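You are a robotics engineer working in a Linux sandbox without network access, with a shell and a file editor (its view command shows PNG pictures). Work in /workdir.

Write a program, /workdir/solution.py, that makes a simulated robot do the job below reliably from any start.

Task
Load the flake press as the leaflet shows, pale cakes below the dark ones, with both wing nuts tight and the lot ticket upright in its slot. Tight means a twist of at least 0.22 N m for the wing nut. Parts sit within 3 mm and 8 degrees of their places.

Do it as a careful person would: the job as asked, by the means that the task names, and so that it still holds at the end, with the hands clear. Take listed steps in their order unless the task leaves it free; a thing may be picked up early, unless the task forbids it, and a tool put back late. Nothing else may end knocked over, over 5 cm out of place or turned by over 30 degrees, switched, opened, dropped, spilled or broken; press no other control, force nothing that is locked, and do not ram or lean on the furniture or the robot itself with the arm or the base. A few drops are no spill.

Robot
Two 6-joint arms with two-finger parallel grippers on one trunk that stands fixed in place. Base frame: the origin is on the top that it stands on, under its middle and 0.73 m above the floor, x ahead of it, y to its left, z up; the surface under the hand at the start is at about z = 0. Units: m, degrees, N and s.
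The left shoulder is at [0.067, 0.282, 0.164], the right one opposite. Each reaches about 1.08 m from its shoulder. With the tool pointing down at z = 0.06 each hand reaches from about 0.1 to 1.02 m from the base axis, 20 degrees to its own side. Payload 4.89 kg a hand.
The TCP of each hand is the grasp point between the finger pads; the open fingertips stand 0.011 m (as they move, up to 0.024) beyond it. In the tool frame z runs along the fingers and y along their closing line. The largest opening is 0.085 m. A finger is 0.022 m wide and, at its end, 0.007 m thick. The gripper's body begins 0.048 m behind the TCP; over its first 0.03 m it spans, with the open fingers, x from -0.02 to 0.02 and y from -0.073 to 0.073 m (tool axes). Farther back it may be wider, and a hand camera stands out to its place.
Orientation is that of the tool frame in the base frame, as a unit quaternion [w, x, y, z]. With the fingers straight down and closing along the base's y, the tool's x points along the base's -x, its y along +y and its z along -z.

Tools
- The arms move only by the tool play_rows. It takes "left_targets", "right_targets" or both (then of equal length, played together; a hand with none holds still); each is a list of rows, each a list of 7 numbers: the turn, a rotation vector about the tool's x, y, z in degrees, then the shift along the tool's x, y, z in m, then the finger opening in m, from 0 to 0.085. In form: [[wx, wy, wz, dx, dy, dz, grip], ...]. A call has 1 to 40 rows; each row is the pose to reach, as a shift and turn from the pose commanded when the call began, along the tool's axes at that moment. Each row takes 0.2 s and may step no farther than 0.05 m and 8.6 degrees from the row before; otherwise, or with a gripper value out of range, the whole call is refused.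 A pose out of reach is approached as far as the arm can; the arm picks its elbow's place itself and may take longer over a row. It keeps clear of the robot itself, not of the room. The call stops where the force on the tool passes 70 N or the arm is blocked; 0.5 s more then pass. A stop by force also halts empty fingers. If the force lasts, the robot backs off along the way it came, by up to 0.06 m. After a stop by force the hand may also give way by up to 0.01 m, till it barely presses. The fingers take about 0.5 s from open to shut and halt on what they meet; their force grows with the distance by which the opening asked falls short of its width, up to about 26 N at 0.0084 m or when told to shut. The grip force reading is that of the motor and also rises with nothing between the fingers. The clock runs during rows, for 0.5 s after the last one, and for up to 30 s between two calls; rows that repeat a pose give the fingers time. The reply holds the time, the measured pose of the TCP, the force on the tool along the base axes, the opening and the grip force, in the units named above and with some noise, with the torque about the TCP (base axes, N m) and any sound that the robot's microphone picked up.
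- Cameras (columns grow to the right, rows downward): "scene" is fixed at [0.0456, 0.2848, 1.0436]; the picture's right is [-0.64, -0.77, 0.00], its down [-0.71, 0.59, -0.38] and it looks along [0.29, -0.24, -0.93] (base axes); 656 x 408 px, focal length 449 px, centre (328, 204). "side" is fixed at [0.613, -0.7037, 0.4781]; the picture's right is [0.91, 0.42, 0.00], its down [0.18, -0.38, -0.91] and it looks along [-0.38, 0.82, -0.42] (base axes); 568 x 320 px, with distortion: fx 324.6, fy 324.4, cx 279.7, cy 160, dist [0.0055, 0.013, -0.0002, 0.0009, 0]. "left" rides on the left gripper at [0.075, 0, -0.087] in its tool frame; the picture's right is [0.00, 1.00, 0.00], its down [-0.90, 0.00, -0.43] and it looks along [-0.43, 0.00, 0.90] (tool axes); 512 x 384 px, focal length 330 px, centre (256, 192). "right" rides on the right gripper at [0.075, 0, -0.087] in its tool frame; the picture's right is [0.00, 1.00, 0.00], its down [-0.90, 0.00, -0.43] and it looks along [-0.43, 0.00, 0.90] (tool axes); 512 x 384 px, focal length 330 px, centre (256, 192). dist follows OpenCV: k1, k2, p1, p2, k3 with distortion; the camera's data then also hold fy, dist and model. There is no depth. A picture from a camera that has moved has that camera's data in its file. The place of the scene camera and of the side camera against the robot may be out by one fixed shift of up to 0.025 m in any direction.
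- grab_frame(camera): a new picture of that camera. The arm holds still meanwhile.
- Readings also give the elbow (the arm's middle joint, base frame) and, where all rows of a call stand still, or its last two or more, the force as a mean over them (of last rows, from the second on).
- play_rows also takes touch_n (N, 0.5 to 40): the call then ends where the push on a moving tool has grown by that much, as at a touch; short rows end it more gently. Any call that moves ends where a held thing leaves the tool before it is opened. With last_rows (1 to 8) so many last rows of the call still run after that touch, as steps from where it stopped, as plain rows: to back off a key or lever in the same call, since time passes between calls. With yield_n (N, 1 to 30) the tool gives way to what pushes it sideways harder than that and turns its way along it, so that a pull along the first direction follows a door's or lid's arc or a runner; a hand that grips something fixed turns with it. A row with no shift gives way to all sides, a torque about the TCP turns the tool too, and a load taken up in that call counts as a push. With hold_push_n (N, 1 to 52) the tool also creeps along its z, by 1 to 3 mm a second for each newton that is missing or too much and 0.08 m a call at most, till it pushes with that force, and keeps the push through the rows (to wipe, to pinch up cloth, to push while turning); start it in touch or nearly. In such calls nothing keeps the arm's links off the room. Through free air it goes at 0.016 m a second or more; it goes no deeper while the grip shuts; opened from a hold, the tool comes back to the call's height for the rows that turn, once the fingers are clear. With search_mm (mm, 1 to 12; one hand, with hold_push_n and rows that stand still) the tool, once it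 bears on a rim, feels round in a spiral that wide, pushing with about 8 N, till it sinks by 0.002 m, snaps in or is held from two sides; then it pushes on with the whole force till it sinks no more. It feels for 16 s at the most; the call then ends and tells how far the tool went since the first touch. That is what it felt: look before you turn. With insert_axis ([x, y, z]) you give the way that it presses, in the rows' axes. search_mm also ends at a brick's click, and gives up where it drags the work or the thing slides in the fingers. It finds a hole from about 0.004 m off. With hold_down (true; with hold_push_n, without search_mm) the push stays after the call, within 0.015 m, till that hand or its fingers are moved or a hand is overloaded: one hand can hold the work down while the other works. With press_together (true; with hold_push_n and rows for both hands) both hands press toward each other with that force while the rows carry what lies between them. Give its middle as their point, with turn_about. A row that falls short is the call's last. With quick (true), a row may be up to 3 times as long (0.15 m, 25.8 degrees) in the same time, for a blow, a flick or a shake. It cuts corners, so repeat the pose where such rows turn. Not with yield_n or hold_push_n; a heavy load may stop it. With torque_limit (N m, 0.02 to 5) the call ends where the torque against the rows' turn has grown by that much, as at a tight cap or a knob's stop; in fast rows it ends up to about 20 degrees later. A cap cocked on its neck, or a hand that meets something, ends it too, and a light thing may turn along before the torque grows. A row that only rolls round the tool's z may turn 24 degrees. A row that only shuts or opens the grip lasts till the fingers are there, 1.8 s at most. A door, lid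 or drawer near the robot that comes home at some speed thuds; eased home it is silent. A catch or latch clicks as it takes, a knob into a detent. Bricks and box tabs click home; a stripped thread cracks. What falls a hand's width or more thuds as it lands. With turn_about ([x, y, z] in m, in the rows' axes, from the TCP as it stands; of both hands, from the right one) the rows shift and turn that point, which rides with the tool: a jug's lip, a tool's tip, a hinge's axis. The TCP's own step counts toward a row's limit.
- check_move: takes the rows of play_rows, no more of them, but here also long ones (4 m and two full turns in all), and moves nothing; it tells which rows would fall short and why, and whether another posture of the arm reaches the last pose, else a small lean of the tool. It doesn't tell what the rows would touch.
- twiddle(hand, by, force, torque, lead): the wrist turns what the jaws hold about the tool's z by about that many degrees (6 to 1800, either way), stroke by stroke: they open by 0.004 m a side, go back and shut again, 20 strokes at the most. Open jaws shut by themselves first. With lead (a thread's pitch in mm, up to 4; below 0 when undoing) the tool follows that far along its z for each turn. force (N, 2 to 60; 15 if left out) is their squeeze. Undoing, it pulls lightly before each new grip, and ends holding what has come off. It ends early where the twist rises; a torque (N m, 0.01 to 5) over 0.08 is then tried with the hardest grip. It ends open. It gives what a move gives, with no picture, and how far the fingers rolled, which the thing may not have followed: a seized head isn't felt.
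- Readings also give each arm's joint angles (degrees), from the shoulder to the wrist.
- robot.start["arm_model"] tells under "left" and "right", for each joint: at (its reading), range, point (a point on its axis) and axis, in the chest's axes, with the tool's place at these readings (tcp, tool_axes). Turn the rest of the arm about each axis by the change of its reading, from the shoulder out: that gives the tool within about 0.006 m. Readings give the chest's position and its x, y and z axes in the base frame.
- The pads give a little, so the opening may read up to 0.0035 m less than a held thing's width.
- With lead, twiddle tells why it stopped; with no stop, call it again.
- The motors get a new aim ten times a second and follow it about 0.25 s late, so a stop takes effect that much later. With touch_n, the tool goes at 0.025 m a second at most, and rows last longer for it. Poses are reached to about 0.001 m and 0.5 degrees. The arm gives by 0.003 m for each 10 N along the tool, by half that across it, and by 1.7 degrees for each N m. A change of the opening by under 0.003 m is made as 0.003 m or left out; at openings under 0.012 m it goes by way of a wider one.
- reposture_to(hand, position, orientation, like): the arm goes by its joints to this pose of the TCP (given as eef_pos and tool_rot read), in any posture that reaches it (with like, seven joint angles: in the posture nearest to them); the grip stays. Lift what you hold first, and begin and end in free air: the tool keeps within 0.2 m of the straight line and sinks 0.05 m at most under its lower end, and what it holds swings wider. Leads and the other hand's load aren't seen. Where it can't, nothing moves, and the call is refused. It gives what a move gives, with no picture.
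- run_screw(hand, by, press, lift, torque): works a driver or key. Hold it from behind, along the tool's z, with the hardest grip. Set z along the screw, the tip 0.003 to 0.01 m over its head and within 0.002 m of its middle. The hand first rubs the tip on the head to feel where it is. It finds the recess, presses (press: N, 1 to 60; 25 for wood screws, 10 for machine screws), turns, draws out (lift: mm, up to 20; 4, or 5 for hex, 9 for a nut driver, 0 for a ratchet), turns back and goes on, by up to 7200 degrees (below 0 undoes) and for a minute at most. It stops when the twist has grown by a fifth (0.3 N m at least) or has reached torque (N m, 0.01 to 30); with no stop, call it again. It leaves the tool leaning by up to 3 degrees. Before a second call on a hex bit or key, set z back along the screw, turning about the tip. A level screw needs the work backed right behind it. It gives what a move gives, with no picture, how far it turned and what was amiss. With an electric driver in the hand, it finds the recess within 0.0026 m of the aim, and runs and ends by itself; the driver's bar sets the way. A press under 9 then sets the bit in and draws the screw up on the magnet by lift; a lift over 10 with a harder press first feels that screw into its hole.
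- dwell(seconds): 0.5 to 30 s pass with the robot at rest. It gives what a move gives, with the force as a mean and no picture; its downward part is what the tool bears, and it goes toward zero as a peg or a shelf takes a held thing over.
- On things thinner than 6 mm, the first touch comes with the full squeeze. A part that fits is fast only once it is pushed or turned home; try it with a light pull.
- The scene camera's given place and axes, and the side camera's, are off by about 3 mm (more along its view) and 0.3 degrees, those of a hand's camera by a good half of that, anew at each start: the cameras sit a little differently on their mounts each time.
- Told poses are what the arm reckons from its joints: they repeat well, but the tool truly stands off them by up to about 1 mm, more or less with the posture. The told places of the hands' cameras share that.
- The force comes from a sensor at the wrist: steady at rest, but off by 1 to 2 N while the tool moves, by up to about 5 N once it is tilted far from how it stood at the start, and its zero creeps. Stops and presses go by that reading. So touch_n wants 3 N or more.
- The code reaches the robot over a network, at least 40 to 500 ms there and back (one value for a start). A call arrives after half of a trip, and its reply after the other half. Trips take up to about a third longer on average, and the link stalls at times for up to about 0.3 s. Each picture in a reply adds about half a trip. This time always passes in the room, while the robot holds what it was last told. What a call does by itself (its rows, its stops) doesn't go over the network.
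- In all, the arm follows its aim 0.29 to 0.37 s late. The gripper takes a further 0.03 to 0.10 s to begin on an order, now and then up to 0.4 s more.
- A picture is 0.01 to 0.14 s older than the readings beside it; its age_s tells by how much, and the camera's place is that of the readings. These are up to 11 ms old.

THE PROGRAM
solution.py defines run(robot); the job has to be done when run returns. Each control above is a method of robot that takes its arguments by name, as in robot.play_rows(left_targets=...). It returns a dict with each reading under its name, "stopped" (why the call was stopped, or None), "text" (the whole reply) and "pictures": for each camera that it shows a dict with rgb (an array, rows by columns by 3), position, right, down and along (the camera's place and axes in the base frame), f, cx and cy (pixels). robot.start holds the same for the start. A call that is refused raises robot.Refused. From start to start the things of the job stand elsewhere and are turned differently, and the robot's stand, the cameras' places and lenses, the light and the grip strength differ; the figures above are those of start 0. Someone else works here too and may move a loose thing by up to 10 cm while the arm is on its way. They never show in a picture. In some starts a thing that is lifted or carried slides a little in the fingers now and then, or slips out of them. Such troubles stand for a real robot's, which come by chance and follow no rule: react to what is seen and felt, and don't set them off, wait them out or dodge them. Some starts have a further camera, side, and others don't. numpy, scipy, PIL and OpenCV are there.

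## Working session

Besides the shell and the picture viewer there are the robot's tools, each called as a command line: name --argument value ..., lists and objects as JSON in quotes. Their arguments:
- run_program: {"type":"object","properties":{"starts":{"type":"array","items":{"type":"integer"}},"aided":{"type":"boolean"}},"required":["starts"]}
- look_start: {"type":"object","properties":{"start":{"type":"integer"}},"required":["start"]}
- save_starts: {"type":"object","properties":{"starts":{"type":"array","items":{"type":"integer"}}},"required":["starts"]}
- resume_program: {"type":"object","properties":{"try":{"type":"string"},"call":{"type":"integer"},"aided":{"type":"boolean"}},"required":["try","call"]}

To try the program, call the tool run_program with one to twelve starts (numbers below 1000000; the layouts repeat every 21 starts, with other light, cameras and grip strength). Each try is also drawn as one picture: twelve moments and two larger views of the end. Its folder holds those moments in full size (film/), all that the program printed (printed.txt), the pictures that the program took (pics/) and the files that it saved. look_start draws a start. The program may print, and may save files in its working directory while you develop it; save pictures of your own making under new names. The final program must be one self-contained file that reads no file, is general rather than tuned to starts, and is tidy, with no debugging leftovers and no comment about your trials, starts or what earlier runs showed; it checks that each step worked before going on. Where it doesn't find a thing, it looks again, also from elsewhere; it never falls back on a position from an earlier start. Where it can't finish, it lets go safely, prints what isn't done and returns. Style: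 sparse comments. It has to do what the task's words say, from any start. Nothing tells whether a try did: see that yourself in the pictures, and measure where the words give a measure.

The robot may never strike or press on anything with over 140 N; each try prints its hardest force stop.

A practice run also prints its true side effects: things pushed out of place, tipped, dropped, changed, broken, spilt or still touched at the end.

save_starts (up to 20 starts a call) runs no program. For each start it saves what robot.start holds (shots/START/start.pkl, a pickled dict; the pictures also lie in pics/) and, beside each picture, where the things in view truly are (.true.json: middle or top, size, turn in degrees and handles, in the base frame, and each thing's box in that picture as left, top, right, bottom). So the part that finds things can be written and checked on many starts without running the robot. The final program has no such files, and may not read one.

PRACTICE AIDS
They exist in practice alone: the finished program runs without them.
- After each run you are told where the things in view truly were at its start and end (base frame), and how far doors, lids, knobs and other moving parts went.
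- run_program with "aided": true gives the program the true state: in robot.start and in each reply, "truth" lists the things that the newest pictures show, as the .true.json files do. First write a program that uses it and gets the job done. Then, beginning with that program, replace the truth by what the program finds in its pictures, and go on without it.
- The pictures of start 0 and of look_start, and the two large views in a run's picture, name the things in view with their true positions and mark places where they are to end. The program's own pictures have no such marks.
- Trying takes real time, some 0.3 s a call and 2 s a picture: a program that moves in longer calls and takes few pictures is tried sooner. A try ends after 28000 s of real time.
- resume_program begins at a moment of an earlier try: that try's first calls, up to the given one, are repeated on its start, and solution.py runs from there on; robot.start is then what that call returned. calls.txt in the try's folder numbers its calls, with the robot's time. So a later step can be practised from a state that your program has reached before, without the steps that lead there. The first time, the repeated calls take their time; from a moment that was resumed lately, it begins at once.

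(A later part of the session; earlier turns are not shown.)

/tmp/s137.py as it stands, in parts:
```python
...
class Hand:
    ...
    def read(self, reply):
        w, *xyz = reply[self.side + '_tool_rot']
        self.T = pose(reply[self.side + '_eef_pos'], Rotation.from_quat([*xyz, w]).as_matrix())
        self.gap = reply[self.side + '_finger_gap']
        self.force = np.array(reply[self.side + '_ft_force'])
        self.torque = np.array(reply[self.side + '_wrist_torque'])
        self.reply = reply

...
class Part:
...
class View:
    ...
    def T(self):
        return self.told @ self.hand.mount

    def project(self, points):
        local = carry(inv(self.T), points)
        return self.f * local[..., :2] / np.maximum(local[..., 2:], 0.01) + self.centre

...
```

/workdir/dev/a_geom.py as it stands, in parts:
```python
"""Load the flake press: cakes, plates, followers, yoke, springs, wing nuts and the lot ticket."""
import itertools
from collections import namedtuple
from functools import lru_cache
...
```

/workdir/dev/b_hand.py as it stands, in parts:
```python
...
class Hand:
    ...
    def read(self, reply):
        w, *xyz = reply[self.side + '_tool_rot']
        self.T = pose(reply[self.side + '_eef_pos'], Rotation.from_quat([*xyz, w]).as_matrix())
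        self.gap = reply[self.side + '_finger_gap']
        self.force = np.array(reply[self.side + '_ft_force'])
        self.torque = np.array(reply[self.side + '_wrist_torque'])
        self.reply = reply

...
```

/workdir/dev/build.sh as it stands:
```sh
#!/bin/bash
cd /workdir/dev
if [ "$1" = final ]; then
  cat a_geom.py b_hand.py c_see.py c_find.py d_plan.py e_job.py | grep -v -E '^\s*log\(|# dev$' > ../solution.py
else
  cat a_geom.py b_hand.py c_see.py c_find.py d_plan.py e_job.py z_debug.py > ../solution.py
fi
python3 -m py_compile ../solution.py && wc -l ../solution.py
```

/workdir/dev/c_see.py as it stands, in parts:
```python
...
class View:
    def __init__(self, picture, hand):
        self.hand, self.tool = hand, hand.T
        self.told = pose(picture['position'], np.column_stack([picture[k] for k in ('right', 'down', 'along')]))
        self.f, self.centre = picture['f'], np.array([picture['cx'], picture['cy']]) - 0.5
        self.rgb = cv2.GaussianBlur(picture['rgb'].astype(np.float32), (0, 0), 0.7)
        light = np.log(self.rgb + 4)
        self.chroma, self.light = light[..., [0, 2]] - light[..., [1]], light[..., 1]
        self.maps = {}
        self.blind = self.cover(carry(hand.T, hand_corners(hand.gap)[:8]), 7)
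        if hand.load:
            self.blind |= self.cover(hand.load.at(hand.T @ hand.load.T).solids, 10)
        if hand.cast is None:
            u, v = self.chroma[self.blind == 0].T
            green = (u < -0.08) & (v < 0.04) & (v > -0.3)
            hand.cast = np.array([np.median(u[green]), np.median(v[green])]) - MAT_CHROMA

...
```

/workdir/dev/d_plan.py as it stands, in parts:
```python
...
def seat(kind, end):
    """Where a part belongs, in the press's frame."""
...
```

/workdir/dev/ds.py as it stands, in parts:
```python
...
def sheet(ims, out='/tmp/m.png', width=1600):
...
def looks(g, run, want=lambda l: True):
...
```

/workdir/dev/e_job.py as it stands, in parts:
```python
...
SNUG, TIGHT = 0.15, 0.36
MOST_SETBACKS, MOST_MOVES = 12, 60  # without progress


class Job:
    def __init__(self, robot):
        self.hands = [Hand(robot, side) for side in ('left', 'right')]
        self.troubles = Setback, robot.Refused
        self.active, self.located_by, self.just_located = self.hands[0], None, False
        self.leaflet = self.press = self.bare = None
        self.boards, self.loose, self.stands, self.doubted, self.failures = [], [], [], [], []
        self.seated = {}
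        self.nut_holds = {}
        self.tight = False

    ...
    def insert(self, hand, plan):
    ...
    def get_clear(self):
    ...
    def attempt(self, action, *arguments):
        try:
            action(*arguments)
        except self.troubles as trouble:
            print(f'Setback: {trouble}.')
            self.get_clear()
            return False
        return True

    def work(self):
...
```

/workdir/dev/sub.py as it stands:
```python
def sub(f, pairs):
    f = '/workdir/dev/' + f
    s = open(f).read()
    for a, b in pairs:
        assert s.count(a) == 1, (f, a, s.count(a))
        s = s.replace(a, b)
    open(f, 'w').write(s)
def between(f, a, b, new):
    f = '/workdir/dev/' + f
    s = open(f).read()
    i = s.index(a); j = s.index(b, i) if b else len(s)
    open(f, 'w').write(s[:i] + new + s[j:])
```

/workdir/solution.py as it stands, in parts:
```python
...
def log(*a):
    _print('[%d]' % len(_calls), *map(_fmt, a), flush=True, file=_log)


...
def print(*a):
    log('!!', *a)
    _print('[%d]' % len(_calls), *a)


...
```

run_program --starts '[237,231,239,240,232,236]'

```text
start 237: the program ran to its end; ended at 1422 s after 833 calls; force stops 0; side effects: none; picture: runs/036_start237/film.png
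truly, at the start (base frame, m): press bed middle [0.338, -0.063, 0.065], turned -90.0 degrees; pale leaf cake middle [0.218, 0.241, 0.019], turned 0.0 degrees; dark leaf cake middle [0.315, 0.25, 0.019], turned -95.0 degrees; parting plate middle [0.312, -0.235, 0.023], turned -90.0 degrees; follower block middle [0.44, 0.24, 0.022], turned 103.0 degrees; die spring middle [0.282, 0.069, 0.024], turned 80.0 degrees; pale leaf cake middle [0.234, 0.146, 0.019], turned 110.0 degrees; dark leaf cake middle [0.328, 0.176, 0.019], turned -57.0 degrees; parting plate middle [0.312, -0.32, 0.023], turned -90.0 degrees; follower block middle [0.422, 0.117, 0.025], turned -144.0 degrees; die spring middle [0.334, 0.093, 0.024], turned 27.0 degrees; yoke bar middle [0.4, -0.3, 0.017], turned -90.0 degrees; lot ticket middle [0.315, -0.385, 0.036], turned 180.0 degrees; wing nut middle [0.203, -0.385, 0.022], turned 66.0 degrees; wing nut middle [0.171, -0.312, 0.007], turned -87.0 degrees; flake press leaflet middle [0.585, -0.094, 0.133], turned -91.0 degrees
truly, at the end (base frame, m): press bed middle [0.338, -0.063, 0.065], turned -90.0 degrees; pale leaf cake middle [0.338, -0.027, 0.026], turned -90.0 degrees; dark leaf cake middle [0.338, -0.099, 0.047], turned -90.0 degrees; parting plate middle [0.338, -0.099, 0.036], turned 0.0 degrees; follower block middle [0.339, -0.099, 0.069], turned 0.0 degrees; die spring middle [0.338, -0.152, 0.108], turned 78.0 degrees; pale leaf cake middle [0.338, -0.1, 0.026], turned -90.0 degrees; dark leaf cake middle [0.338, -0.027, 0.047], turned -90.0 degrees; parting plate middle [0.338, -0.028, 0.036], turned 90.0 degrees; follower block middle [0.338, -0.027, 0.069], turned -180.0 degrees; die spring middle [0.338, 0.026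, 0.108], turned -14.0 degrees; yoke bar middle [0.337, -0.063, 0.089], turned 90.0 degrees; lot ticket middle [0.3, -0.064, 0.043], turned -89.0 degrees; wing nut middle [0.337, 0.026, 0.131], turned 94.0 degrees; wing nut middle [0.338, -0.152, 0.131], turned 96.0 degrees; filter flannel middle [0.425, -0.553, 0.02], its own corners [[0.413, -0.558, 0.001], [0.348, -0.64, 0.01], [0.378, -0.641, 0.041], [0.548, -0.491, 0.001]], 26% lying open
[329] Setback: the die spring has been moved.
[833] The press is loaded.

start 231: the program ran to its end; ended at 1501 s after 851 calls; force stops 0; side effects: none; picture: runs/036_start231/film.png
truly, at the start (base frame, m): press bed middle [0.279, 0.089, 0.065], turned -25.0 degrees; pale leaf cake middle [0.233, 0.4, 0.019], turned -95.0 degrees; dark leaf cake middle [0.315, 0.4, 0.019], turned -95.0 degrees; parting plate middle [0.312, -0.085, 0.023], turned -90.0 degrees; follower block middle [0.412, 0.4, 0.025], turned 1.0 degrees; die spring middle [0.236, 0.253, 0.024], turned 8.0 degrees; pale leaf cake middle [0.196, 0.327, 0.018], turned 27.0 degrees; dark leaf cake middle [0.315, 0.315, 0.019], turned -85.0 degrees; parting plate middle [0.312, -0.17, 0.023], turned -90.0 degrees; follower block middle [0.419, 0.24, 0.025], turned 105.0 degrees; die spring middle [0.32, 0.222, 0.024], turned -129.0 degrees; yoke bar middle [0.422, -0.193, 0.017], turned 109.0 degrees; lot ticket middle [0.315, -0.235, 0.036], turned -180.0 degrees; wing nut middle [0.233, -0.09, 0.022], turned 90.0 degrees; wing nut middle [0.177, -0.186, 0.007], turned 88.0 degrees; flake press leaflet middle [0.587, 0.046, 0.133], turned -91.0 degrees
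truly, at the end (base frame, m): press bed middle [0.279, 0.089, 0.065], turned -25.0 degrees; pale leaf cake middle [0.247, 0.104, 0.026], turned -115.0 degrees; dark leaf cake middle [0.313, 0.074, 0.047], turned -115.0 degrees; parting plate middle [0.246, 0.105, 0.036], turned 155.0 degrees; follower block middle [0.312, 0.074, 0.069], turned -24.0 degrees; die spring middle [0.361, 0.052, 0.108], turned -28.0 degrees; pale leaf cake middle [0.312, 0.074, 0.026], turned -25.0 degrees; dark leaf cake middle [0.247, 0.104, 0.047], turned -115.0 degrees; parting plate middle [0.312, 0.075, 0.036], turned 155.0 degrees; follower block middle [0.246, 0.105, 0.069], turned 65.0 degrees; die spring middle [0.198, 0.127, 0.108], turned -156.0 degrees; yoke bar middle [0.28, 0.089, 0.089], turned 155.0 degrees; lot ticket middle [0.263, 0.055, 0.043], turned 156.0 degrees; wing nut middle [0.36, 0.052, 0.131], turned -172.0 degrees; wing nut middle [0.198, 0.126, 0.131], turned -77.0 degrees; filter flannel middle [0.428, -0.402, 0.018], its own corners [[0.413, -0.408, 0.001], [0.348, -0.49, 0.01], [0.378, -0.489, 0.041], [0.56, -0.348, 0.001]], 27% lying open
[185] Setback: the parting plate has slipped out of the fingers.
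[851] The press is loaded.

start 239: the program ran to its end; ended at 1696 s after 903 calls; force stops 0; side effects: none; picture: runs/036_start239/film.png
truly, at the start (base frame, m): press bed middle [0.284, 0.095, 0.065], turned 173.0 degrees; pale leaf cake middle [0.226, 0.404, 0.019], turned -93.0 degrees; dark leaf cake middle [0.308, 0.408, 0.019], turned -93.0 degrees; parting plate middle [0.312, -0.071, 0.023], turned -88.0 degrees; follower block middle [0.386, 0.429, 0.025], turned -52.0 degrees; die spring middle [0.342, 0.27, 0.024], turned -81.0 degrees; pale leaf cake middle [0.192, 0.276, 0.018], turned 153.0 degrees; dark leaf cake middle [0.312, 0.323, 0.019], turned -83.0 degrees; parting plate middle [0.314, -0.155, 0.023], turned -88.0 degrees; follower block middle [0.441, 0.265, 0.022], turned 92.0 degrees; die spring middle [0.367, 0.31, 0.024], turned 35.0 degrees; yoke bar middle [0.402, -0.133, 0.017], turned -88.0 degrees; lot ticket middle [0.319, -0.22, 0.036], turned -178.0 degrees; wing nut middle [0.259, -0.043, 0.022], turned 78.0 degrees; wing nut middle [0.177, -0.175, 0.007], turned -86.0 degrees; flake press leaflet middle [0.58, 0.088, 0.133], turned -91.0 degrees
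truly, at the end (base frame, m): press bed middle [0.285, 0.094, 0.065], turned 173.0 degrees; pale leaf cake middle [0.249, 0.099, 0.026], turned -97.0 degrees; dark leaf cake middle [0.321, 0.09, 0.047], turned -97.0 degrees; parting plate middle [0.249, 0.099, 0.036], turned -7.0 degrees; follower block middle [0.321, 0.089, 0.069], turned -97.0 degrees; die spring middle [0.373, 0.083, 0.108], turned -109.0 degrees; pale leaf cake middle [0.321, 0.09, 0.026], turned -7.0 degrees; dark leaf cake middle [0.249, 0.099, 0.047], turned -97.0 degrees; parting plate middle [0.321, 0.09, 0.036], turned 173.0 degrees; follower block middle [0.249, 0.098, 0.069], turned 83.0 degrees; die spring middle [0.196, 0.104, 0.107], turned -10.0 degrees; yoke bar middle [0.284, 0.094, 0.089], turned 173.0 degrees; lot ticket middle [0.289, 0.132, 0.043], turned 173.0 degrees; wing nut middle [0.196, 0.105, 0.131], turned 110.0 degrees; wing nut middle [0.373, 0.083, 0.131], turned -26.0 degrees; filter flannel middle [0.425, -0.403, 0.02], its own corners [[0.413, -0.408, 0.001], [0.348, -0.49, 0.01], [0.378, -0.491, 0.041], [0.548, -0.341, 0.001]], 26% lying open
[189] Setback: the parting plate has slipped out of the fingers.
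[819] Setback: the lot ticket has slipped out of the fingers.
[903] The press is loaded.

start 240: the program ran to its end; ended at 1664 s after 870 calls; force stops 0; side effects: none; picture: runs/036_start240/film.png
truly, at the start (base frame, m): press bed middle [0.303, 0.059, 0.065], turned -159.0 degrees; pale leaf cake middle [0.216, 0.39, 0.019], turned -27.0 degrees; dark leaf cake middle [0.208, 0.228, 0.019], turned 46.0 degrees; parting plate middle [0.312, -0.085, 0.023], turned -90.0 degrees; follower block middle [0.305, 0.34, 0.025], turned -170.0 degrees; die spring middle [0.401, 0.269, 0.024], turned 57.0 degrees; pale leaf cake middle [0.233, 0.315, 0.019], turned -85.0 degrees; dark leaf cake middle [0.331, 0.246, 0.019], turned -125.0 degrees; parting plate middle [0.312, -0.17, 0.023], turned -90.0 degrees; follower block middle [0.412, 0.213, 0.025], turned 8.0 degrees; die spring middle [0.29, 0.411, 0.024], turned -145.0 degrees; yoke bar middle [0.4, -0.15, 0.017], turned -90.0 degrees; lot ticket middle [0.315, -0.235, 0.036], turned 180.0 degrees; wing nut middle [0.18, -0.172, 0.009], turned -91.0 degrees; wing nut middle [0.258, -0.205, 0.022], turned -79.0 degrees; flake press leaflet middle [0.586, 0.041, 0.133], turned -90.0 degrees
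truly, at the end (base frame, m): press bed middle [0.303, 0.058, 0.065], turned -159.0 degrees; pale leaf cake middle [0.337, 0.071, 0.026], turned -159.0 degrees; dark leaf cake middle [0.27, 0.044, 0.047], turned 112.0 degrees; parting plate middle [0.269, 0.044, 0.036], turned -68.0 degrees; follower block middle [0.27, 0.044, 0.069], turned -159.0 degrees; die spring middle [0.386, 0.09, 0.108], turned 44.0 degrees; pale leaf cake middle [0.269, 0.044, 0.026], turned -68.0 degrees; dark leaf cake middle [0.336, 0.071, 0.047], turned -69.0 degrees; parting plate middle [0.337, 0.071, 0.036], turned -159.0 degrees; follower block middle [0.337, 0.071, 0.069], turned 111.0 degrees; die spring middle [0.221, 0.025, 0.108], turned 131.0 degrees; yoke bar middle [0.304, 0.057, 0.089], turned -159.0 degrees; lot ticket middle [0.289, 0.093, 0.043], turned -159.0 degrees; wing nut middle [0.386, 0.09, 0.131], turned 105.0 degrees; wing nut middle [0.22, 0.026, 0.131], turned 7.0 degrees; filter flannel middle [0.425, -0.403, 0.02], its own corners [[0.413, -0.408, 0.001], [0.348, -0.49, 0.01], [0.378, -0.491, 0.041], [0.548, -0.341, 0.001]], 26% lying open
[54] Setback: the pale cake has slipped out of the fingers.
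[556] Setback: the fingers missed the wing nut.
[870] The press is loaded.

start 232: the program ran to its end; ended at 1244 s after 751 calls; force stops 0; side effects: none; picture: runs/036_start232/film.png
truly, at the start (base frame, m): press bed middle [0.315, -0.027, 0.065], turned -14.0 degrees; pale leaf cake middle [0.196, 0.306, 0.018], turned -69.0 degrees; dark leaf cake middle [0.202, 0.139, 0.019], turned -130.0 degrees; parting plate middle [0.312, -0.185, 0.023], turned -90.0 degrees; follower block middle [0.44, 0.241, 0.023], turned -56.0 degrees; die spring middle [0.299, 0.13, 0.024], turned -152.0 degrees; pale leaf cake middle [0.352, 0.31, 0.019], turned -102.0 degrees; dark leaf cake middle [0.315, 0.215, 0.019], turned -85.0 degrees; parting plate middle [0.312, -0.27, 0.023], turned -90.0 degrees; follower block middle [0.424, 0.151, 0.025], turned -61.0 degrees; die spring middle [0.224, 0.213, 0.024], turned 79.0 degrees; yoke bar middle [0.4, -0.25, 0.017], turned -90.0 degrees; lot ticket middle [0.315, -0.335, 0.036], turned 180.0 degrees; wing nut middle [0.266, -0.343, 0.022], turned -17.0 degrees; wing nut middle [0.225, -0.192, 0.022], turned -91.0 degrees; flake press leaflet middle [0.604, 0.054, 0.133], turned -90.0 degrees
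truly, at the end (base frame, m): press bed middle [0.315, -0.028, 0.065], turned -14.0 degrees; pale leaf cake middle [0.35, -0.037, 0.026], turned 165.0 degrees; dark leaf cake middle [0.28, -0.019, 0.047], turned -104.0 degrees; parting plate middle [0.281, -0.018, 0.036], turned -104.0 degrees; follower block middle [0.351, -0.037, 0.069], turned -104.0 degrees; die spring middle [0.402, -0.05, 0.108], turned -169.0 degrees; pale leaf cake middle [0.281, -0.018, 0.026], turned -104.0 degrees; dark leaf cake middle [0.351, -0.037, 0.047], turned -105.0 degrees; parting plate middle [0.351, -0.037, 0.036], turned 166.0 degrees; follower block middle [0.281, -0.019, 0.069], turned -15.0 degrees; die spring middle [0.229, -0.005, 0.108], turned 59.0 degrees; yoke bar middle [0.316, -0.027, 0.089], turned 166.0 degrees; lot ticket middle [0.306, -0.064, 0.043], turned 166.0 degrees; wing nut middle [0.401, -0.05, 0.131], turned 154.0 degrees; wing nut middle [0.229, -0.006, 0.131], turned -74.0 degrees; filter flannel middle [0.425, -0.503, 0.02], its own corners [[0.413, -0.508, 0.001], [0.348, -0.59, 0.01], [0.378, -0.591, 0.041], [0.547, -0.441, 0.001]], 26% lying open
[751] The press is loaded.

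start 236: the program ran to its end; ended at 1629 s after 860 calls; force stops 0; side effects: none; picture: runs/036_start236/film.png
truly, at the start (base frame, m): press bed middle [0.263, -0.002, 0.065], turned -26.0 degrees; pale leaf cake middle [0.219, 0.334, 0.019], turned -150.0 degrees; dark leaf cake middle [0.312, 0.311, 0.019], turned -94.0 degrees; parting plate middle [0.312, -0.185, 0.023], turned -90.0 degrees; follower block middle [0.422, 0.307, 0.025], turned -159.0 degrees; die spring middle [0.227, 0.152, 0.024], turned 155.0 degrees; pale leaf cake middle [0.236, 0.259, 0.019], turned -2.0 degrees; dark leaf cake middle [0.313, 0.226, 0.019], turned -84.0 degrees; parting plate middle [0.312, -0.27, 0.023], turned -90.0 degrees; follower block middle [0.319, 0.151, 0.025], turned 126.0 degrees; die spring middle [0.392, 0.165, 0.024], turned 12.0 degrees; yoke bar middle [0.436, -0.193, 0.015], turned 98.0 degrees; lot ticket middle [0.315, -0.335, 0.036], turned 180.0 degrees; wing nut middle [0.23, -0.308, 0.022], turned 125.0 degrees; wing nut middle [0.219, -0.25, 0.022], turned 18.0 degrees; flake press leaflet middle [0.607, -0.027, 0.133], turned -93.0 degrees
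truly, at the end (base frame, m): press bed middle [0.262, -0.003, 0.065], turned -26.0 degrees; pale leaf cake middle [0.23, 0.012, 0.026], turned -116.0 degrees; dark leaf cake middle [0.294, -0.019, 0.047], turned -117.0 degrees; parting plate middle [0.231, 0.012, 0.036], turned -116.0 degrees; follower block middle [0.295, -0.019, 0.069], turned 154.0 degrees; die spring middle [0.341, -0.043, 0.108], turned 151.0 degrees; pale leaf cake middle [0.295, -0.02, 0.026], turned -116.0 degrees; dark leaf cake middle [0.23, 0.012, 0.047], turned -27.0 degrees; parting plate middle [0.295, -0.02, 0.036], turned 153.0 degrees; follower block middle [0.231, 0.013, 0.069], turned 154.0 degrees; die spring middle [0.182, 0.037, 0.108], turned -19.0 degrees; yoke bar middle [0.262, -0.003, 0.089], turned 153.0 degrees; lot ticket middle [0.246, -0.037, 0.043], turned -26.0 degrees; wing nut middle [0.342, -0.043, 0.131], turned -3.0 degrees; wing nut middle [0.183, 0.036, 0.131], turned 114.0 degrees; filter flannel middle [0.425, -0.503, 0.02], its own corners [[0.413, -0.508, 0.001], [0.348, -0.59, 0.01], [0.378, -0.591, 0.041], [0.547, -0.441, 0.001]], 26% lying open
[402] Setback: the wing nut has been moved.
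[786] Setback: the lot ticket has slipped out of the fingers.
[860] The press is loaded.
```

```bash
cd /workdir; /tmp/lg 036_start239 800 905 130 | grep -v -E 'survey|press|=='; /tmp/lg 036_start236 770 860 130 | grep -v -E 'survey|press|==';  /tmp/lg 036_start240 520 560 130 | grep -v -E 'survey|press|=='
cat > /tmp/t35.py <<'E'
exec(open('/tmp/t20.py').read().split("if __name__")[0])
import cv2
ims=[]
for run in sys.argv[1:]:
    L=list(ds.looks(g,run,lambda l:l['tag']=='locate_press' and len(l['seated'])==13))[-3:]
    for l,v in L:
        p=Part('lot ticket',l['press']@seat('lot ticket',0)); c=v.project(p.T[:3,3]).astype(int)
        ims.append(cv2.resize(np.pad(v.raw,((60,60),(60,60),(0,0)))[c[1]+15:c[1]+105,c[0]+15:c[0]+105,::-1],None,fx=2.9,fy=2.9,interpolation=cv2.INTER_CUBIC))
ds.sheet(ims)
E
python3 /tmp/t35.py 036_start232 036_start239 036_start236 033_start128
```

```text
[810]   inspect 3 <[319.6, -219.3, 36.0] yaw 1.6 tilt 0.0> 0.8203
[810]   top [0.0, -0.0, 1.0]
[810]   grasp 8.66 <[319.6, -219.3, 75.4] yaw -178.4 tilt 180.0> 0.004
[814]   pre-grasp [0.2, 0.1, 0.0] 0.2425 0.5466
[816]   gripped 0.004 37.8 [0.1, 0.3, 0.3]
[819]   STOP stopped in row 13 (right hand): the held thing left the tool; the commanded pose is now the measured one
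[819] !! Setback: the lot ticket has slipped out of the fingers.
[843]   seated? lot ticket 0 [-0.1, 0.9, -6.3] 3.78 0
[852]   inspect 3 <[230.3, 256.4, 13.0] yaw 42.9 tilt 90.0> 0.9002
[852]   top [0.7, -0.7, -0.0]
[852]   grasp 50.27 <[233.5, 253.0, 38.0] yaw -47.1 tilt 153.0> 0.03
[856]   pre-grasp [-0.6, 0.3, -0.0] 0.006313 0.8892
[858]   gripped 0.03 41.3 [-0.1, 0.4, -0.0]
[859]   staging 12.9 <[272.0, 285.0, 36.0] yaw -120.0 tilt 0.0> <[293.7, 272.5, 40.2] yaw 150.0 tilt 117.0>
[863]   hold [-0.0, -0.1, -0.0] [0.8, 0.0, 1.5] (1.703 1.703) 4.15
[865]   down [0.3, -0.2, -0.3]
[876]   inspect 3 <[272.2, 285.2, 36.0] yaw -119.8 tilt 0.0> 0.8921
[876]   top [-0.0, 0.0, 1.0]
[876]   grasp 8.385 <[272.2, 285.2, 75.4] yaw -119.8 tilt 180.0> 0.004
[880]   pre-grasp [0.5, -0.2, 0.0] 0.5608 0.8103
[882]   gripped 0.004 38.1 [0.2, -0.0, 0.6]
[889]   lowered 0.2005 6.102 [-0.1, 0.1, 2.0] [-0.1, -0.1]
[901]   seated? lot ticket 0 [-0.6, -0.0, 0.1] 0.2481 0.8239
[779]   inspect 3 <[315.1, -335.3, 36.0] yaw -0.8 tilt 0.0> 0.81
[779]   top [-0.0, 0.0, 1.0]
[779]   grasp 8.774 <[315.1, -335.3, 75.4] yaw 179.2 tilt 180.0> 0.004
[783]   pre-grasp [0.2, -0.4, 0.0] 0.7373 0.5461
[785]   gripped 0.004 31.9 [-0.2, 0.2, 0.4]
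[786]   STOP stopped in row 3 (right hand): the held thing left the tool; the commanded pose is now the measured one
[786] !! Setback: the lot ticket has slipped out of the fingers.
[812]   seated? lot ticket 0 [1.1, 1.1, 0.1] 5.477 0
[832]   inspect 3 <[315.6, -335.5, 36.0] yaw -0.2 tilt 0.0> 0.7577
[832]   top [0.0, 0.0, 1.0]
[832]   grasp 10.36 <[315.6, -335.5, 75.4] yaw -0.2 tilt 180.0> 0.004
[837]   pre-grasp [-0.6, -0.2, 0.0] 0.1711 0.5649
[839]   gripped 0.004 32.1 [0.2, -0.0, 0.1]
[846]   lowered 0.4041 5.603 [0.2, -1.0, 0.3] [-0.3, -0.0]
[858]   seated? lot ticket 0 [0.1, 0.1, 0.5] 0.6739 0.7636
[536]   run down 1980 <[217.7, 25.0, 150.1] yaw -158.2 tilt 179.6> [0.2, 0.2, 0.0]
[548]   inspect 3 <[179.5, -173.1, 9.0] yaw -91.5 tilt 91.2> 0.8766
[548]   grasp 37.47 <[173.7, -172.9, 23.7] yaw 178.9 tilt 180.0> 0.03872
[552]   pre-grasp [-0.1, -0.0, 0.0] 0.1237 0.8316
[554]   ground [-0.1, -0.2, 4.0] [0.8, -1.2, 0.9]
[556]   gripped 0.004 18.2 [0.2, -0.3, 0.3]
[556] !! Setback: the fingers missed the wing nut.
```

View /tmp/m.png

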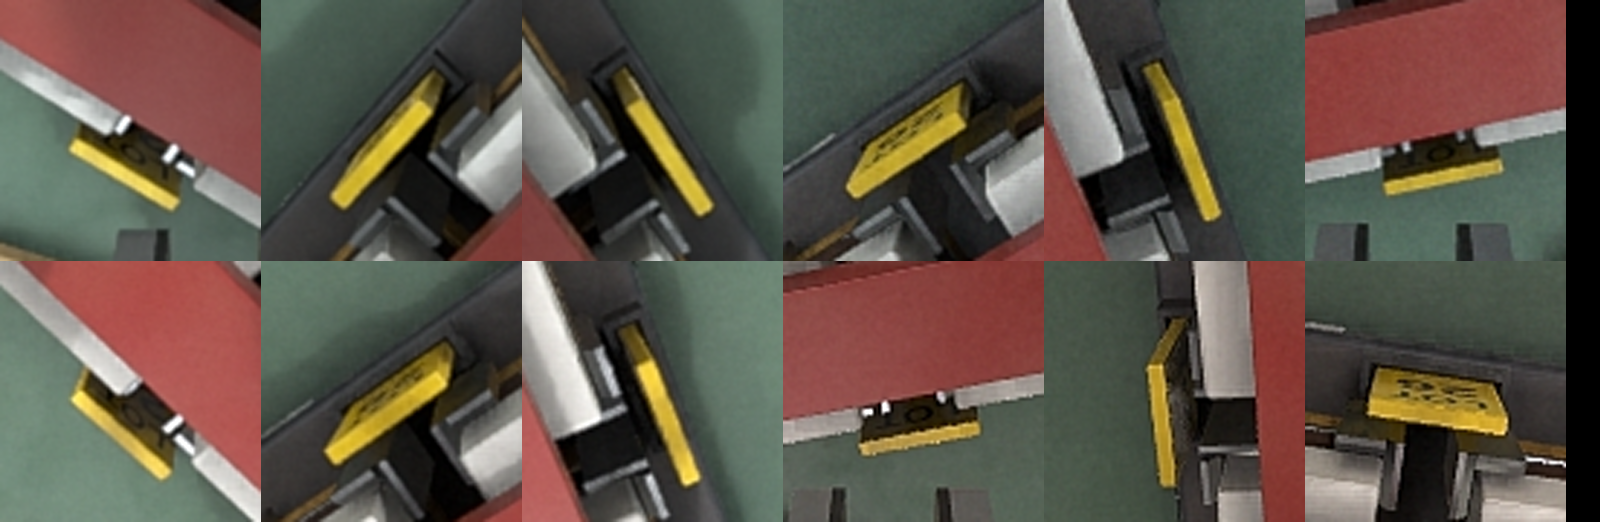

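```bash
cd /workdir/dev && python3 - <<'E'
import sys; sys.path.insert(0,'/workdir/dev')
from sub import *
sub('e_job.py', [
("        self.troubles = Setback, robot.Refused\n", "        self.troubles = Setback, robot.Refused, ValueError, IndexError, ArithmeticError  # the last: nothing to measure\n"),
("""            print(f'Setback: {trouble}.')
            self.get_clear()
""", """            print(f'Setback: {trouble}.')
            if not isinstance(trouble, Setback): log('!! ERROR', traceback.format_exc())  # dev
            with contextlib.suppress(*self.troubles):
                self.get_clear()
"""),
])
sub('a_geom.py', [("import itertools\n", "import contextlib\nimport itertools\n")])
E
./build.sh final; python3 -m pyflakes ../solution.py 2>&1 | head; python3 - <<'E'
import ast,re
src=open('/workdir/solution.py').read(); t=ast.parse(src)
names=[n.name for n in ast.walk(t) if isinstance(n,(ast.FunctionDef,ast.ClassDef))]+[x.id for n in t.body if isinstance(n,ast.Assign) for tg in n.targets for x in ast.walk(tg) if isinstance(x,ast.Name)]
print('unused:',[n for n in set(names) if len(re.findall(r'\b'+n+r'\b',src))<2])
for f in ast.walk(t):
    if isinstance(f,ast.FunctionDef):
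        st={x.id for x in ast.walk(f) if isinstance(x,ast.Name) and isinstance(x.ctx,ast.Store)}|{a.arg for a in f.args.args}
        ld={x.id for x in ast.walk(f) if isinstance(x,ast.Name) and isinstance(x.ctx,ast.Load)}
        if st-ld-{'_','self'}: print(f.name,st-ld)
attrs={x.attr for x in ast.walk(t) if isinstance(x,ast.Attribute) and isinstance(x.ctx,ast.Store)}-{x.attr for x in ast.walk(t) if isinstance(x,ast.Attribute) and isinstance(x.ctx,ast.Load)}
print('attrs never read',attrs); print('max line',max(map(len,src.split('\n'))), sum(len(l)>125 for l in src.split('\n')))
E
grep -n '#' ../solution.py | grep -v -- '-----' | sed -E 's/^([0-9]+):.*#/\1 #/'
```

```text
1589 ../solution.py
python3.13: No module named pyflakes
unused: []
attrs never read {'force', 'tool'}
max line 136 14
177 # only its top shows
533 # its foot may be in a slot
892 # how far below a part's middle the fingertips go, best first, in mm
897 # any lower, and the fingers would come down on the guides
898 # the cost of setting a part down without standing it up
951 # by its wing tips
959 # brings one of its holes under the camera
966 # the pads' lower corners grip
1116 # degrees from a stud's top to the nut's seat, and how many of them run free
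1118 # without progress
1124 # the last: nothing to measure
1132 # what is where
1252 # taking a part
1259 # it is time to shift it some other way
1326 # its wing tips are barely off the ground
1349 # it shows only its edge
1351 # one picture doesn't tell a small part's distance
1367 # putting it in
1424 # a part that has slid in the fingers lands early
1431 # a stud's thread ends in a step
1451 # the wing nuts
1525 # the whole
```

```bash
cd /workdir/dev && python3 - <<'E'
import sys; sys.path.insert(0,'/workdir/dev')
from sub import *
sub('b_hand.py', [("_ft_force'])\n", "_ft_force'])  # dev\n")])
sub('c_see.py', [("        self.hand, self.tool = hand, hand.T\n", "        self.hand = hand\n")])
sub('e_job.py', [
("        self.troubles = Setback, robot.Refused, ValueError, IndexError, ArithmeticError  # the last: nothing to measure\n",
 "        self.troubles = Setback, robot.Refused, *UNMEASURABLE\n"),
("MOST_SETBACKS, MOST_MOVES = 12, 60  # without progress\n", "MOST_SETBACKS, MOST_MOVES = 12, 60  # without progress\nUNMEASURABLE = ValueError, IndexError, ArithmeticError, cv2.error  # from a picture that shows too little\n"),
])
E
./build.sh
```

```text
1710 ../solution.py
```

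run_program --starts '[233,234,235,238,241,242,243]'

```text
start 233: the program ran to its end; ended at 1460 s after 775 calls; force stops 0; side effects: none; picture: runs/037_start233/film.png
truly, at the start (base frame, m): press bed middle [0.335, -0.021, 0.065], turned 32.0 degrees; pale leaf cake middle [0.233, 0.319, 0.019], turned 114.0 degrees; dark leaf cake middle [0.315, 0.3, 0.019], turned -95.0 degrees; parting plate middle [0.312, -0.185, 0.023], turned -90.0 degrees; follower block middle [0.397, 0.3, 0.025], turned -90.0 degrees; die spring middle [0.22, 0.122, 0.024], turned -151.0 degrees; pale leaf cake middle [0.222, 0.218, 0.019], turned -118.0 degrees; dark leaf cake middle [0.315, 0.215, 0.019], turned -85.0 degrees; parting plate middle [0.312, -0.27, 0.023], turned -90.0 degrees; follower block middle [0.428, 0.223, 0.025], turned 167.0 degrees; die spring middle [0.386, 0.133, 0.024], turned 3.0 degrees; yoke bar middle [0.4, -0.25, 0.017], turned -90.0 degrees; lot ticket middle [0.315, -0.335, 0.036], turned 180.0 degrees; wing nut middle [0.21, -0.205, 0.022], turned 175.0 degrees; wing nut middle [0.215, -0.249, 0.022], turned 53.0 degrees; flake press leaflet middle [0.61, -0.024, 0.133], turned -92.0 degrees
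truly, at the end (base frame, m): press bed middle [0.335, -0.022, 0.065], turned 31.0 degrees; pale leaf cake middle [0.305, -0.041, 0.026], turned -149.0 degrees; dark leaf cake middle [0.367, -0.003, 0.047], turned -59.0 degrees; parting plate middle [0.306, -0.041, 0.036], turned -59.0 degrees; follower block middle [0.366, -0.003, 0.069], turned -59.0 degrees; die spring middle [0.412, 0.025, 0.108], turned -136.0 degrees; pale leaf cake middle [0.367, -0.003, 0.026], turned 121.0 degrees; dark leaf cake middle [0.305, -0.041, 0.047], turned -59.0 degrees; parting plate middle [0.367, -0.003, 0.036], turned -149.0 degrees; follower block middle [0.305, -0.041, 0.069], turned -149.0 degrees; die spring middle [0.26, -0.069, 0.108], turned -32.0 degrees; yoke bar middle [0.336, -0.022, 0.089], turned 31.0 degrees; lot ticket middle [0.357, -0.053, 0.044], turned -149.0 degrees; wing nut middle [0.412, 0.024, 0.131], turned 10.0 degrees; wing nut middle [0.259, -0.068, 0.131], turned 80.0 degrees; filter flannel middle [0.425, -0.503, 0.02], its own corners [[0.413, -0.508, 0.001], [0.348, -0.59, 0.01], [0.378, -0.591, 0.041], [0.547, -0.441, 0.001]], 26% lying open
[305] Setback: the yoke bar has been moved.
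[775] The press is loaded.

start 234: the program ran to its end; ended at 1631 s after 822 calls; force stops 0; side effects: none; picture: runs/037_start234/film.png
truly, at the start (base frame, m): press bed middle [0.275, -0.016, 0.065], turned 157.0 degrees; pale leaf cake middle [0.205, 0.318, 0.019], turned -15.0 degrees; dark leaf cake middle [0.315, 0.3, 0.019], turned -95.0 degrees; parting plate middle [0.312, -0.185, 0.023], turned -90.0 degrees; follower block middle [0.397, 0.3, 0.025], turned -90.0 degrees; die spring middle [0.326, 0.152, 0.024], turned 75.0 degrees; pale leaf cake middle [0.202, 0.164, 0.019], turned 135.0 degrees; dark leaf cake middle [0.315, 0.215, 0.019], turned -85.0 degrees; parting plate middle [0.312, -0.27, 0.023], turned -90.0 degrees; follower block middle [0.397, 0.215, 0.025], turned -90.0 degrees; die spring middle [0.217, 0.231, 0.024], turned 151.0 degrees; yoke bar middle [0.4, -0.25, 0.017], turned -90.0 degrees; lot ticket middle [0.315, -0.335, 0.036], turned 180.0 degrees; wing nut middle [0.233, -0.19, 0.022], turned 90.0 degrees; wing nut middle [0.237, -0.322, 0.022], turned -39.0 degrees; flake press leaflet middle [0.594, 0.049, 0.133], turned -85.0 degrees
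truly, at the end (base frame, m): press bed middle [0.273, -0.016, 0.065], turned 157.0 degrees; pale leaf cake middle [0.241, -0.002, 0.026], turned -23.0 degrees; dark leaf cake middle [0.307, -0.031, 0.047], turned -113.0 degrees; parting plate middle [0.24, -0.001, 0.036], turned -113.0 degrees; follower block middle [0.307, -0.03, 0.069], turned -114.0 degrees; die spring middle [0.192, 0.019, 0.108], turned 40.0 degrees; pale leaf cake middle [0.307, -0.03, 0.026], turned -23.0 degrees; dark leaf cake middle [0.241, -0.002, 0.047], turned -114.0 degrees; parting plate middle [0.306, -0.03, 0.036], turned 157.0 degrees; follower block middle [0.241, -0.002, 0.069], turned -113.0 degrees; die spring middle [0.355, -0.051, 0.108], turned 131.0 degrees; yoke bar middle [0.273, -0.015, 0.089], turned 157.0 degrees; lot ticket middle [0.288, 0.018, 0.043], turned 157.0 degrees; wing nut middle [0.192, 0.019, 0.131], turned 167.0 degrees; wing nut middle [0.355, -0.051, 0.131], turned 101.0 degrees; filter flannel middle [0.425, -0.503, 0.02], its own corners [[0.413, -0.508, 0.001], [0.348, -0.59, 0.01], [0.378, -0.591, 0.041], [0.547, -0.441, 0.001]], 26% lying open
[733] Setback: the lot ticket does not show in its place.
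[782] Setback: the lot ticket is not where it was seen.
[822] The press is loaded.

start 235: the program ran to its end; ended at 1617 s after 930 calls; force stops 0; side effects: none; picture: runs/037_start235/film.png
truly, at the start (base frame, m): press bed middle [0.357, 0.109, 0.065], turned 176.0 degrees; pale leaf cake middle [0.316, 0.304, 0.019], turned -18.0 degrees; dark leaf cake middle [0.336, 0.4, 0.019], turned 129.0 degrees; parting plate middle [0.312, -0.085, 0.023], turned -90.0 degrees; follower block middle [0.428, 0.392, 0.025], turned -11.0 degrees; die spring middle [0.399, 0.244, 0.024], turned -144.0 degrees; pale leaf cake middle [0.204, 0.22, 0.019], turned 148.0 degrees; dark leaf cake middle [0.228, 0.311, 0.019], turned 22.0 degrees; parting plate middle [0.312, -0.17, 0.023], turned -90.0 degrees; follower block middle [0.397, 0.315, 0.025], turned -90.0 degrees; die spring middle [0.326, 0.187, 0.009], turned -179.0 degrees; yoke bar middle [0.428, -0.177, 0.017], turned 87.0 degrees; lot ticket middle [0.315, -0.235, 0.036], turned 180.0 degrees; wing nut middle [0.255, -0.106, 0.022], turned -98.0 degrees; wing nut middle [0.374, -0.238, 0.022], turned 52.0 degrees; flake press leaflet middle [0.583, 0.082, 0.133], turned -91.0 degrees
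truly, at the end (base frame, m): press bed middle [0.356, 0.107, 0.065], turned 175.0 degrees; pale leaf cake middle [0.321, 0.109, 0.026], turned -5.0 degrees; dark leaf cake middle [0.393, 0.104, 0.047], turned 85.0 degrees; parting plate middle [0.321, 0.109, 0.036], turned -95.0 degrees; follower block middle [0.393, 0.104, 0.069], turned -4.0 degrees; die spring middle [0.268, 0.114, 0.107], turned -166.0 degrees; pale leaf cake middle [0.393, 0.104, 0.026], turned -95.0 degrees; dark leaf cake middle [0.321, 0.109, 0.047], turned 85.0 degrees; parting plate middle [0.393, 0.104, 0.036], turned 175.0 degrees; follower block middle [0.321, 0.11, 0.069], turned -95.0 degrees; die spring middle [0.445, 0.099, 0.108], turned -141.0 degrees; yoke bar middle [0.356, 0.106, 0.089], turned -5.0 degrees; lot ticket middle [0.36, 0.145, 0.043], turned 175.0 degrees; wing nut middle [0.445, 0.1, 0.131], turned 167.0 degrees; wing nut middle [0.268, 0.115, 0.131], turned 101.0 degrees; filter flannel middle [0.425, -0.403, 0.02], its own corners [[0.413, -0.408, 0.001], [0.348, -0.49, 0.01], [0.378, -0.491, 0.041], [0.547, -0.341, 0.001]], 26% lying open
[336] Setback: the yoke bar has slipped out of the fingers.
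[391] Setback: the yoke bar has slipped out of the fingers.
[646] Setback: the wing nut has slipped out of the fingers.
[930] The press is loaded.

start 238: the program ran to its end; ended at 1345 s after 776 calls; force stops 0; side effects: none; picture: runs/037_start238/film.png
truly, at the start (base frame, m): press bed middle [0.327, 0.074, 0.065], turned 20.0 degrees; pale leaf cake middle [0.205, 0.394, 0.019], turned -30.0 degrees; dark leaf cake middle [0.3, 0.38, 0.019], turned 158.0 degrees; parting plate middle [0.312, -0.085, 0.023], turned -90.0 degrees; follower block middle [0.415, 0.37, 0.025], turned -58.0 degrees; die spring middle [0.244, 0.187, 0.009], turned 0.0 degrees; pale leaf cake middle [0.206, 0.276, 0.019], turned -12.0 degrees; dark leaf cake middle [0.338, 0.273, 0.019], turned -88.0 degrees; parting plate middle [0.312, -0.17, 0.023], turned -90.0 degrees; follower block middle [0.444, 0.212, 0.021], turned 0.0 degrees; die spring middle [0.285, 0.264, 0.024], turned -21.0 degrees; yoke bar middle [0.4, -0.15, 0.017], turned -90.0 degrees; lot ticket middle [0.315, -0.235, 0.036], turned 180.0 degrees; wing nut middle [0.217, -0.086, 0.022], turned -130.0 degrees; wing nut middle [0.254, -0.242, 0.022], turned -89.0 degrees; flake press leaflet middle [0.595, 0.057, 0.133], turned -87.0 degrees
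truly, at the end (base frame, m): press bed middle [0.327, 0.074, 0.065], turned 20.0 degrees; pale leaf cake middle [0.36, 0.085, 0.026], turned -160.0 degrees; dark leaf cake middle [0.361, 0.087, 0.047], turned 110.0 degrees; parting plate middle [0.294, 0.062, 0.036], turned -70.0 degrees; follower block middle [0.361, 0.087, 0.069], turned -69.0 degrees; die spring middle [0.243, 0.043, 0.108], turned -179.0 degrees; pale leaf cake middle [0.293, 0.062, 0.026], turned 20.0 degrees; dark leaf cake middle [0.294, 0.061, 0.047], turned -70.0 degrees; parting plate middle [0.361, 0.087, 0.036], turned -160.0 degrees; follower block middle [0.294, 0.061, 0.069], turned 20.0 degrees; die spring middle [0.411, 0.105, 0.108], turned -37.0 degrees; yoke bar middle [0.327, 0.075, 0.089], turned -160.0 degrees; lot ticket middle [0.34, 0.038, 0.043], turned -160.0 degrees; wing nut middle [0.411, 0.105, 0.131], turned 7.0 degrees; wing nut middle [0.244, 0.043, 0.131], turned 136.0 degrees; filter flannel middle [0.425, -0.403, 0.02], its own corners [[0.413, -0.408, 0.001], [0.348, -0.49, 0.01], [0.378, -0.491, 0.041], [0.548, -0.341, 0.001]], 26% lying open
[776] The press is loaded.

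start 241: the program ran to its end; ended at 1500 s after 782 calls; force stops 0; side effects: none; picture: runs/037_start241/film.png
truly, at the start (base frame, m): press bed middle [0.288, -0.028, 0.065], turned 19.0 degrees; pale leaf cake middle [0.215, 0.316, 0.019], turned 152.0 degrees; dark leaf cake middle [0.306, 0.308, 0.019], turned -89.0 degrees; parting plate middle [0.308, -0.179, 0.023], turned -88.0 degrees; follower block middle [0.383, 0.342, 0.025], turned 74.0 degrees; die spring middle [0.328, 0.171, 0.024], turned 31.0 degrees; pale leaf cake middle [0.211, 0.155, 0.019], turned 50.0 degrees; dark leaf cake middle [0.314, 0.224, 0.019], turned -79.0 degrees; parting plate middle [0.311, -0.264, 0.023], turned -88.0 degrees; follower block middle [0.425, 0.25, 0.025], turned 161.0 degrees; die spring middle [0.413, 0.162, 0.024], turned -155.0 degrees; yoke bar middle [0.398, -0.241, 0.017], turned -88.0 degrees; lot ticket middle [0.317, -0.329, 0.036], turned -178.0 degrees; wing nut middle [0.238, -0.21, 0.022], turned -130.0 degrees; wing nut middle [0.234, -0.321, 0.022], turned -51.0 degrees; flake press leaflet middle [0.584, -0.083, 0.133], turned -88.0 degrees
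truly, at the end (base frame, m): press bed middle [0.288, -0.029, 0.065], turned 19.0 degrees; pale leaf cake middle [0.253, -0.041, 0.026], turned -161.0 degrees; dark leaf cake middle [0.322, -0.017, 0.047], turned -71.0 degrees; parting plate middle [0.254, -0.041, 0.036], turned -71.0 degrees; follower block middle [0.322, -0.017, 0.069], turned 109.0 degrees; die spring middle [0.372, 0.0, 0.108], turned 11.0 degrees; pale leaf cake middle [0.322, -0.017, 0.026], turned -71.0 degrees; dark leaf cake middle [0.254, -0.04, 0.047], turned 19.0 degrees; parting plate middle [0.322, -0.017, 0.036], turned -161.0 degrees; follower block middle [0.254, -0.04, 0.069], turned -161.0 degrees; die spring middle [0.204, -0.058, 0.108], turned 165.0 degrees; yoke bar middle [0.288, -0.029, 0.089], turned 19.0 degrees; lot ticket middle [0.3, -0.064, 0.043], turned -161.0 degrees; wing nut middle [0.372, 0.0, 0.131], turned -20.0 degrees; wing nut middle [0.204, -0.058, 0.131], turned 117.0 degrees; filter flannel middle [0.425, -0.503, 0.02], its own corners [[0.413, -0.508, 0.001], [0.348, -0.59, 0.01], [0.378, -0.591, 0.041], [0.547, -0.441, 0.001]], 26% lying open
[308] Setback: the yoke bar has slipped out of the fingers.
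[782] The press is loaded.

start 242: the program ran to its end; ended at 1179 s after 743 calls; force stops 0; side effects: none; picture: runs/037_start242/film.png
truly, at the start (base frame, m): press bed middle [0.273, -0.006, 0.065], turned -160.0 degrees; pale leaf cake middle [0.202, 0.296, 0.019], turned -34.0 degrees; dark leaf cake middle [0.315, 0.3, 0.019], turned -95.0 degrees; parting plate middle [0.319, -0.183, 0.023], turned -93.0 degrees; follower block middle [0.397, 0.3, 0.025], turned -90.0 degrees; die spring middle [0.427, 0.127, 0.024], turned -127.0 degrees; pale leaf cake middle [0.203, 0.135, 0.019], turned -67.0 degrees; dark leaf cake middle [0.285, 0.21, 0.019], turned 88.0 degrees; parting plate middle [0.314, -0.268, 0.023], turned -93.0 degrees; follower block middle [0.393, 0.187, 0.025], turned -67.0 degrees; die spring middle [0.333, 0.153, 0.024], turned -31.0 degrees; yoke bar middle [0.403, -0.253, 0.017], turned -93.0 degrees; lot ticket middle [0.314, -0.333, 0.036], turned 177.0 degrees; wing nut middle [0.24, -0.184, 0.022], turned 87.0 degrees; wing nut middle [0.229, -0.26, 0.022], turned 73.0 degrees; filter flannel middle [0.425, -0.503, 0.02], its own corners [[0.413, -0.508, 0.001], [0.348, -0.59, 0.01], [0.378, -0.591, 0.041], [0.547, -0.441, 0.001]], 26% lying open
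truly, at the end (base frame, m): press bed middle [0.274, -0.007, 0.065], turned -161.0 degrees; pale leaf cake middle [0.241, -0.019, 0.026], turned 19.0 degrees; dark leaf cake middle [0.309, 0.005, 0.047], turned -71.0 degrees; parting plate middle [0.241, -0.019, 0.036], turned -70.0 degrees; follower block middle [0.308, 0.004, 0.069], turned -71.0 degrees; die spring middle [0.191, -0.038, 0.107], turned -155.0 degrees; pale leaf cake middle [0.309, 0.005, 0.026], turned -161.0 degrees; dark leaf cake middle [0.24, -0.019, 0.047], turned 109.0 degrees; parting plate middle [0.309, 0.005, 0.036], turned -161.0 degrees; follower block middle [0.241, -0.019, 0.069], turned -71.0 degrees; die spring middle [0.359, 0.022, 0.108], turned -54.0 degrees; yoke bar middle [0.275, -0.007, 0.089], turned -161.0 degrees; lot ticket middle [0.263, 0.028, 0.043], turned -161.0 degrees; wing nut middle [0.358, 0.022, 0.132], turned 163.0 degrees; wing nut middle [0.191, -0.037, 0.131], turned 70.0 degrees; filter flannel middle [0.425, -0.503, 0.02], its own corners [[0.413, -0.508, 0.001], [0.348, -0.59, 0.01], [0.378, -0.591, 0.041], [0.547, -0.441, 0.001]], 26% lying open
[743] The press is loaded.

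start 243: the program ran to its end; ended at 1457 s after 744 calls; force stops 0; side effects: none; picture: runs/037_start243/film.png
truly, at the start (base frame, m): press bed middle [0.281, 0.114, 0.065], turned -1.0 degrees; pale leaf cake middle [0.217, 0.391, 0.019], turned 51.0 degrees; dark leaf cake middle [0.322, 0.411, 0.019], turned -41.0 degrees; parting plate middle [0.303, -0.091, 0.023], turned -88.0 degrees; follower block middle [0.408, 0.296, 0.025], turned 67.0 degrees; die spring middle [0.256, 0.212, 0.024], turned -175.0 degrees; pale leaf cake middle [0.214, 0.282, 0.019], turned 138.0 degrees; dark leaf cake middle [0.322, 0.325, 0.019], turned -59.0 degrees; parting plate middle [0.306, -0.176, 0.023], turned -88.0 degrees; follower block middle [0.412, 0.211, 0.025], turned 0.0 degrees; die spring middle [0.303, 0.216, 0.024], turned 82.0 degrees; yoke bar middle [0.394, -0.152, 0.017], turned -88.0 degrees; lot ticket middle [0.312, -0.241, 0.036], turned -178.0 degrees; wing nut middle [0.198, -0.101, 0.022], turned -97.0 degrees; wing nut middle [0.217, -0.162, 0.022], turned -161.0 degrees; flake press leaflet middle [0.586, 0.041, 0.133], turned -95.0 degrees
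truly, at the end (base frame, m): press bed middle [0.281, 0.113, 0.065], turned -1.0 degrees; pale leaf cake middle [0.245, 0.114, 0.026], turned 89.0 degrees; dark leaf cake middle [0.317, 0.113, 0.047], turned -91.0 degrees; parting plate middle [0.245, 0.114, 0.036], turned -91.0 degrees; follower block middle [0.318, 0.113, 0.069], turned 89.0 degrees; die spring middle [0.371, 0.112, 0.108], turned 176.0 degrees; pale leaf cake middle [0.316, 0.112, 0.026], turned 89.0 degrees; dark leaf cake middle [0.244, 0.114, 0.047], turned -91.0 degrees; parting plate middle [0.317, 0.113, 0.036], turned 179.0 degrees; follower block middle [0.245, 0.114, 0.069], turned -1.0 degrees; die spring middle [0.192, 0.115, 0.108], turned 49.0 degrees; yoke bar middle [0.281, 0.114, 0.089], turned 179.0 degrees; lot ticket middle [0.28, 0.075, 0.043], turned 179.0 degrees; wing nut middle [0.37, 0.112, 0.131], turned 7.0 degrees; wing nut middle [0.192, 0.115, 0.131], turned -106.0 degrees; filter flannel middle [0.425, -0.403, 0.02], its own corners [[0.413, -0.408, 0.001], [0.348, -0.49, 0.01], [0.378, -0.491, 0.041], [0.548, -0.341, 0.001]], 26% lying open
[744] The press is loaded.
```

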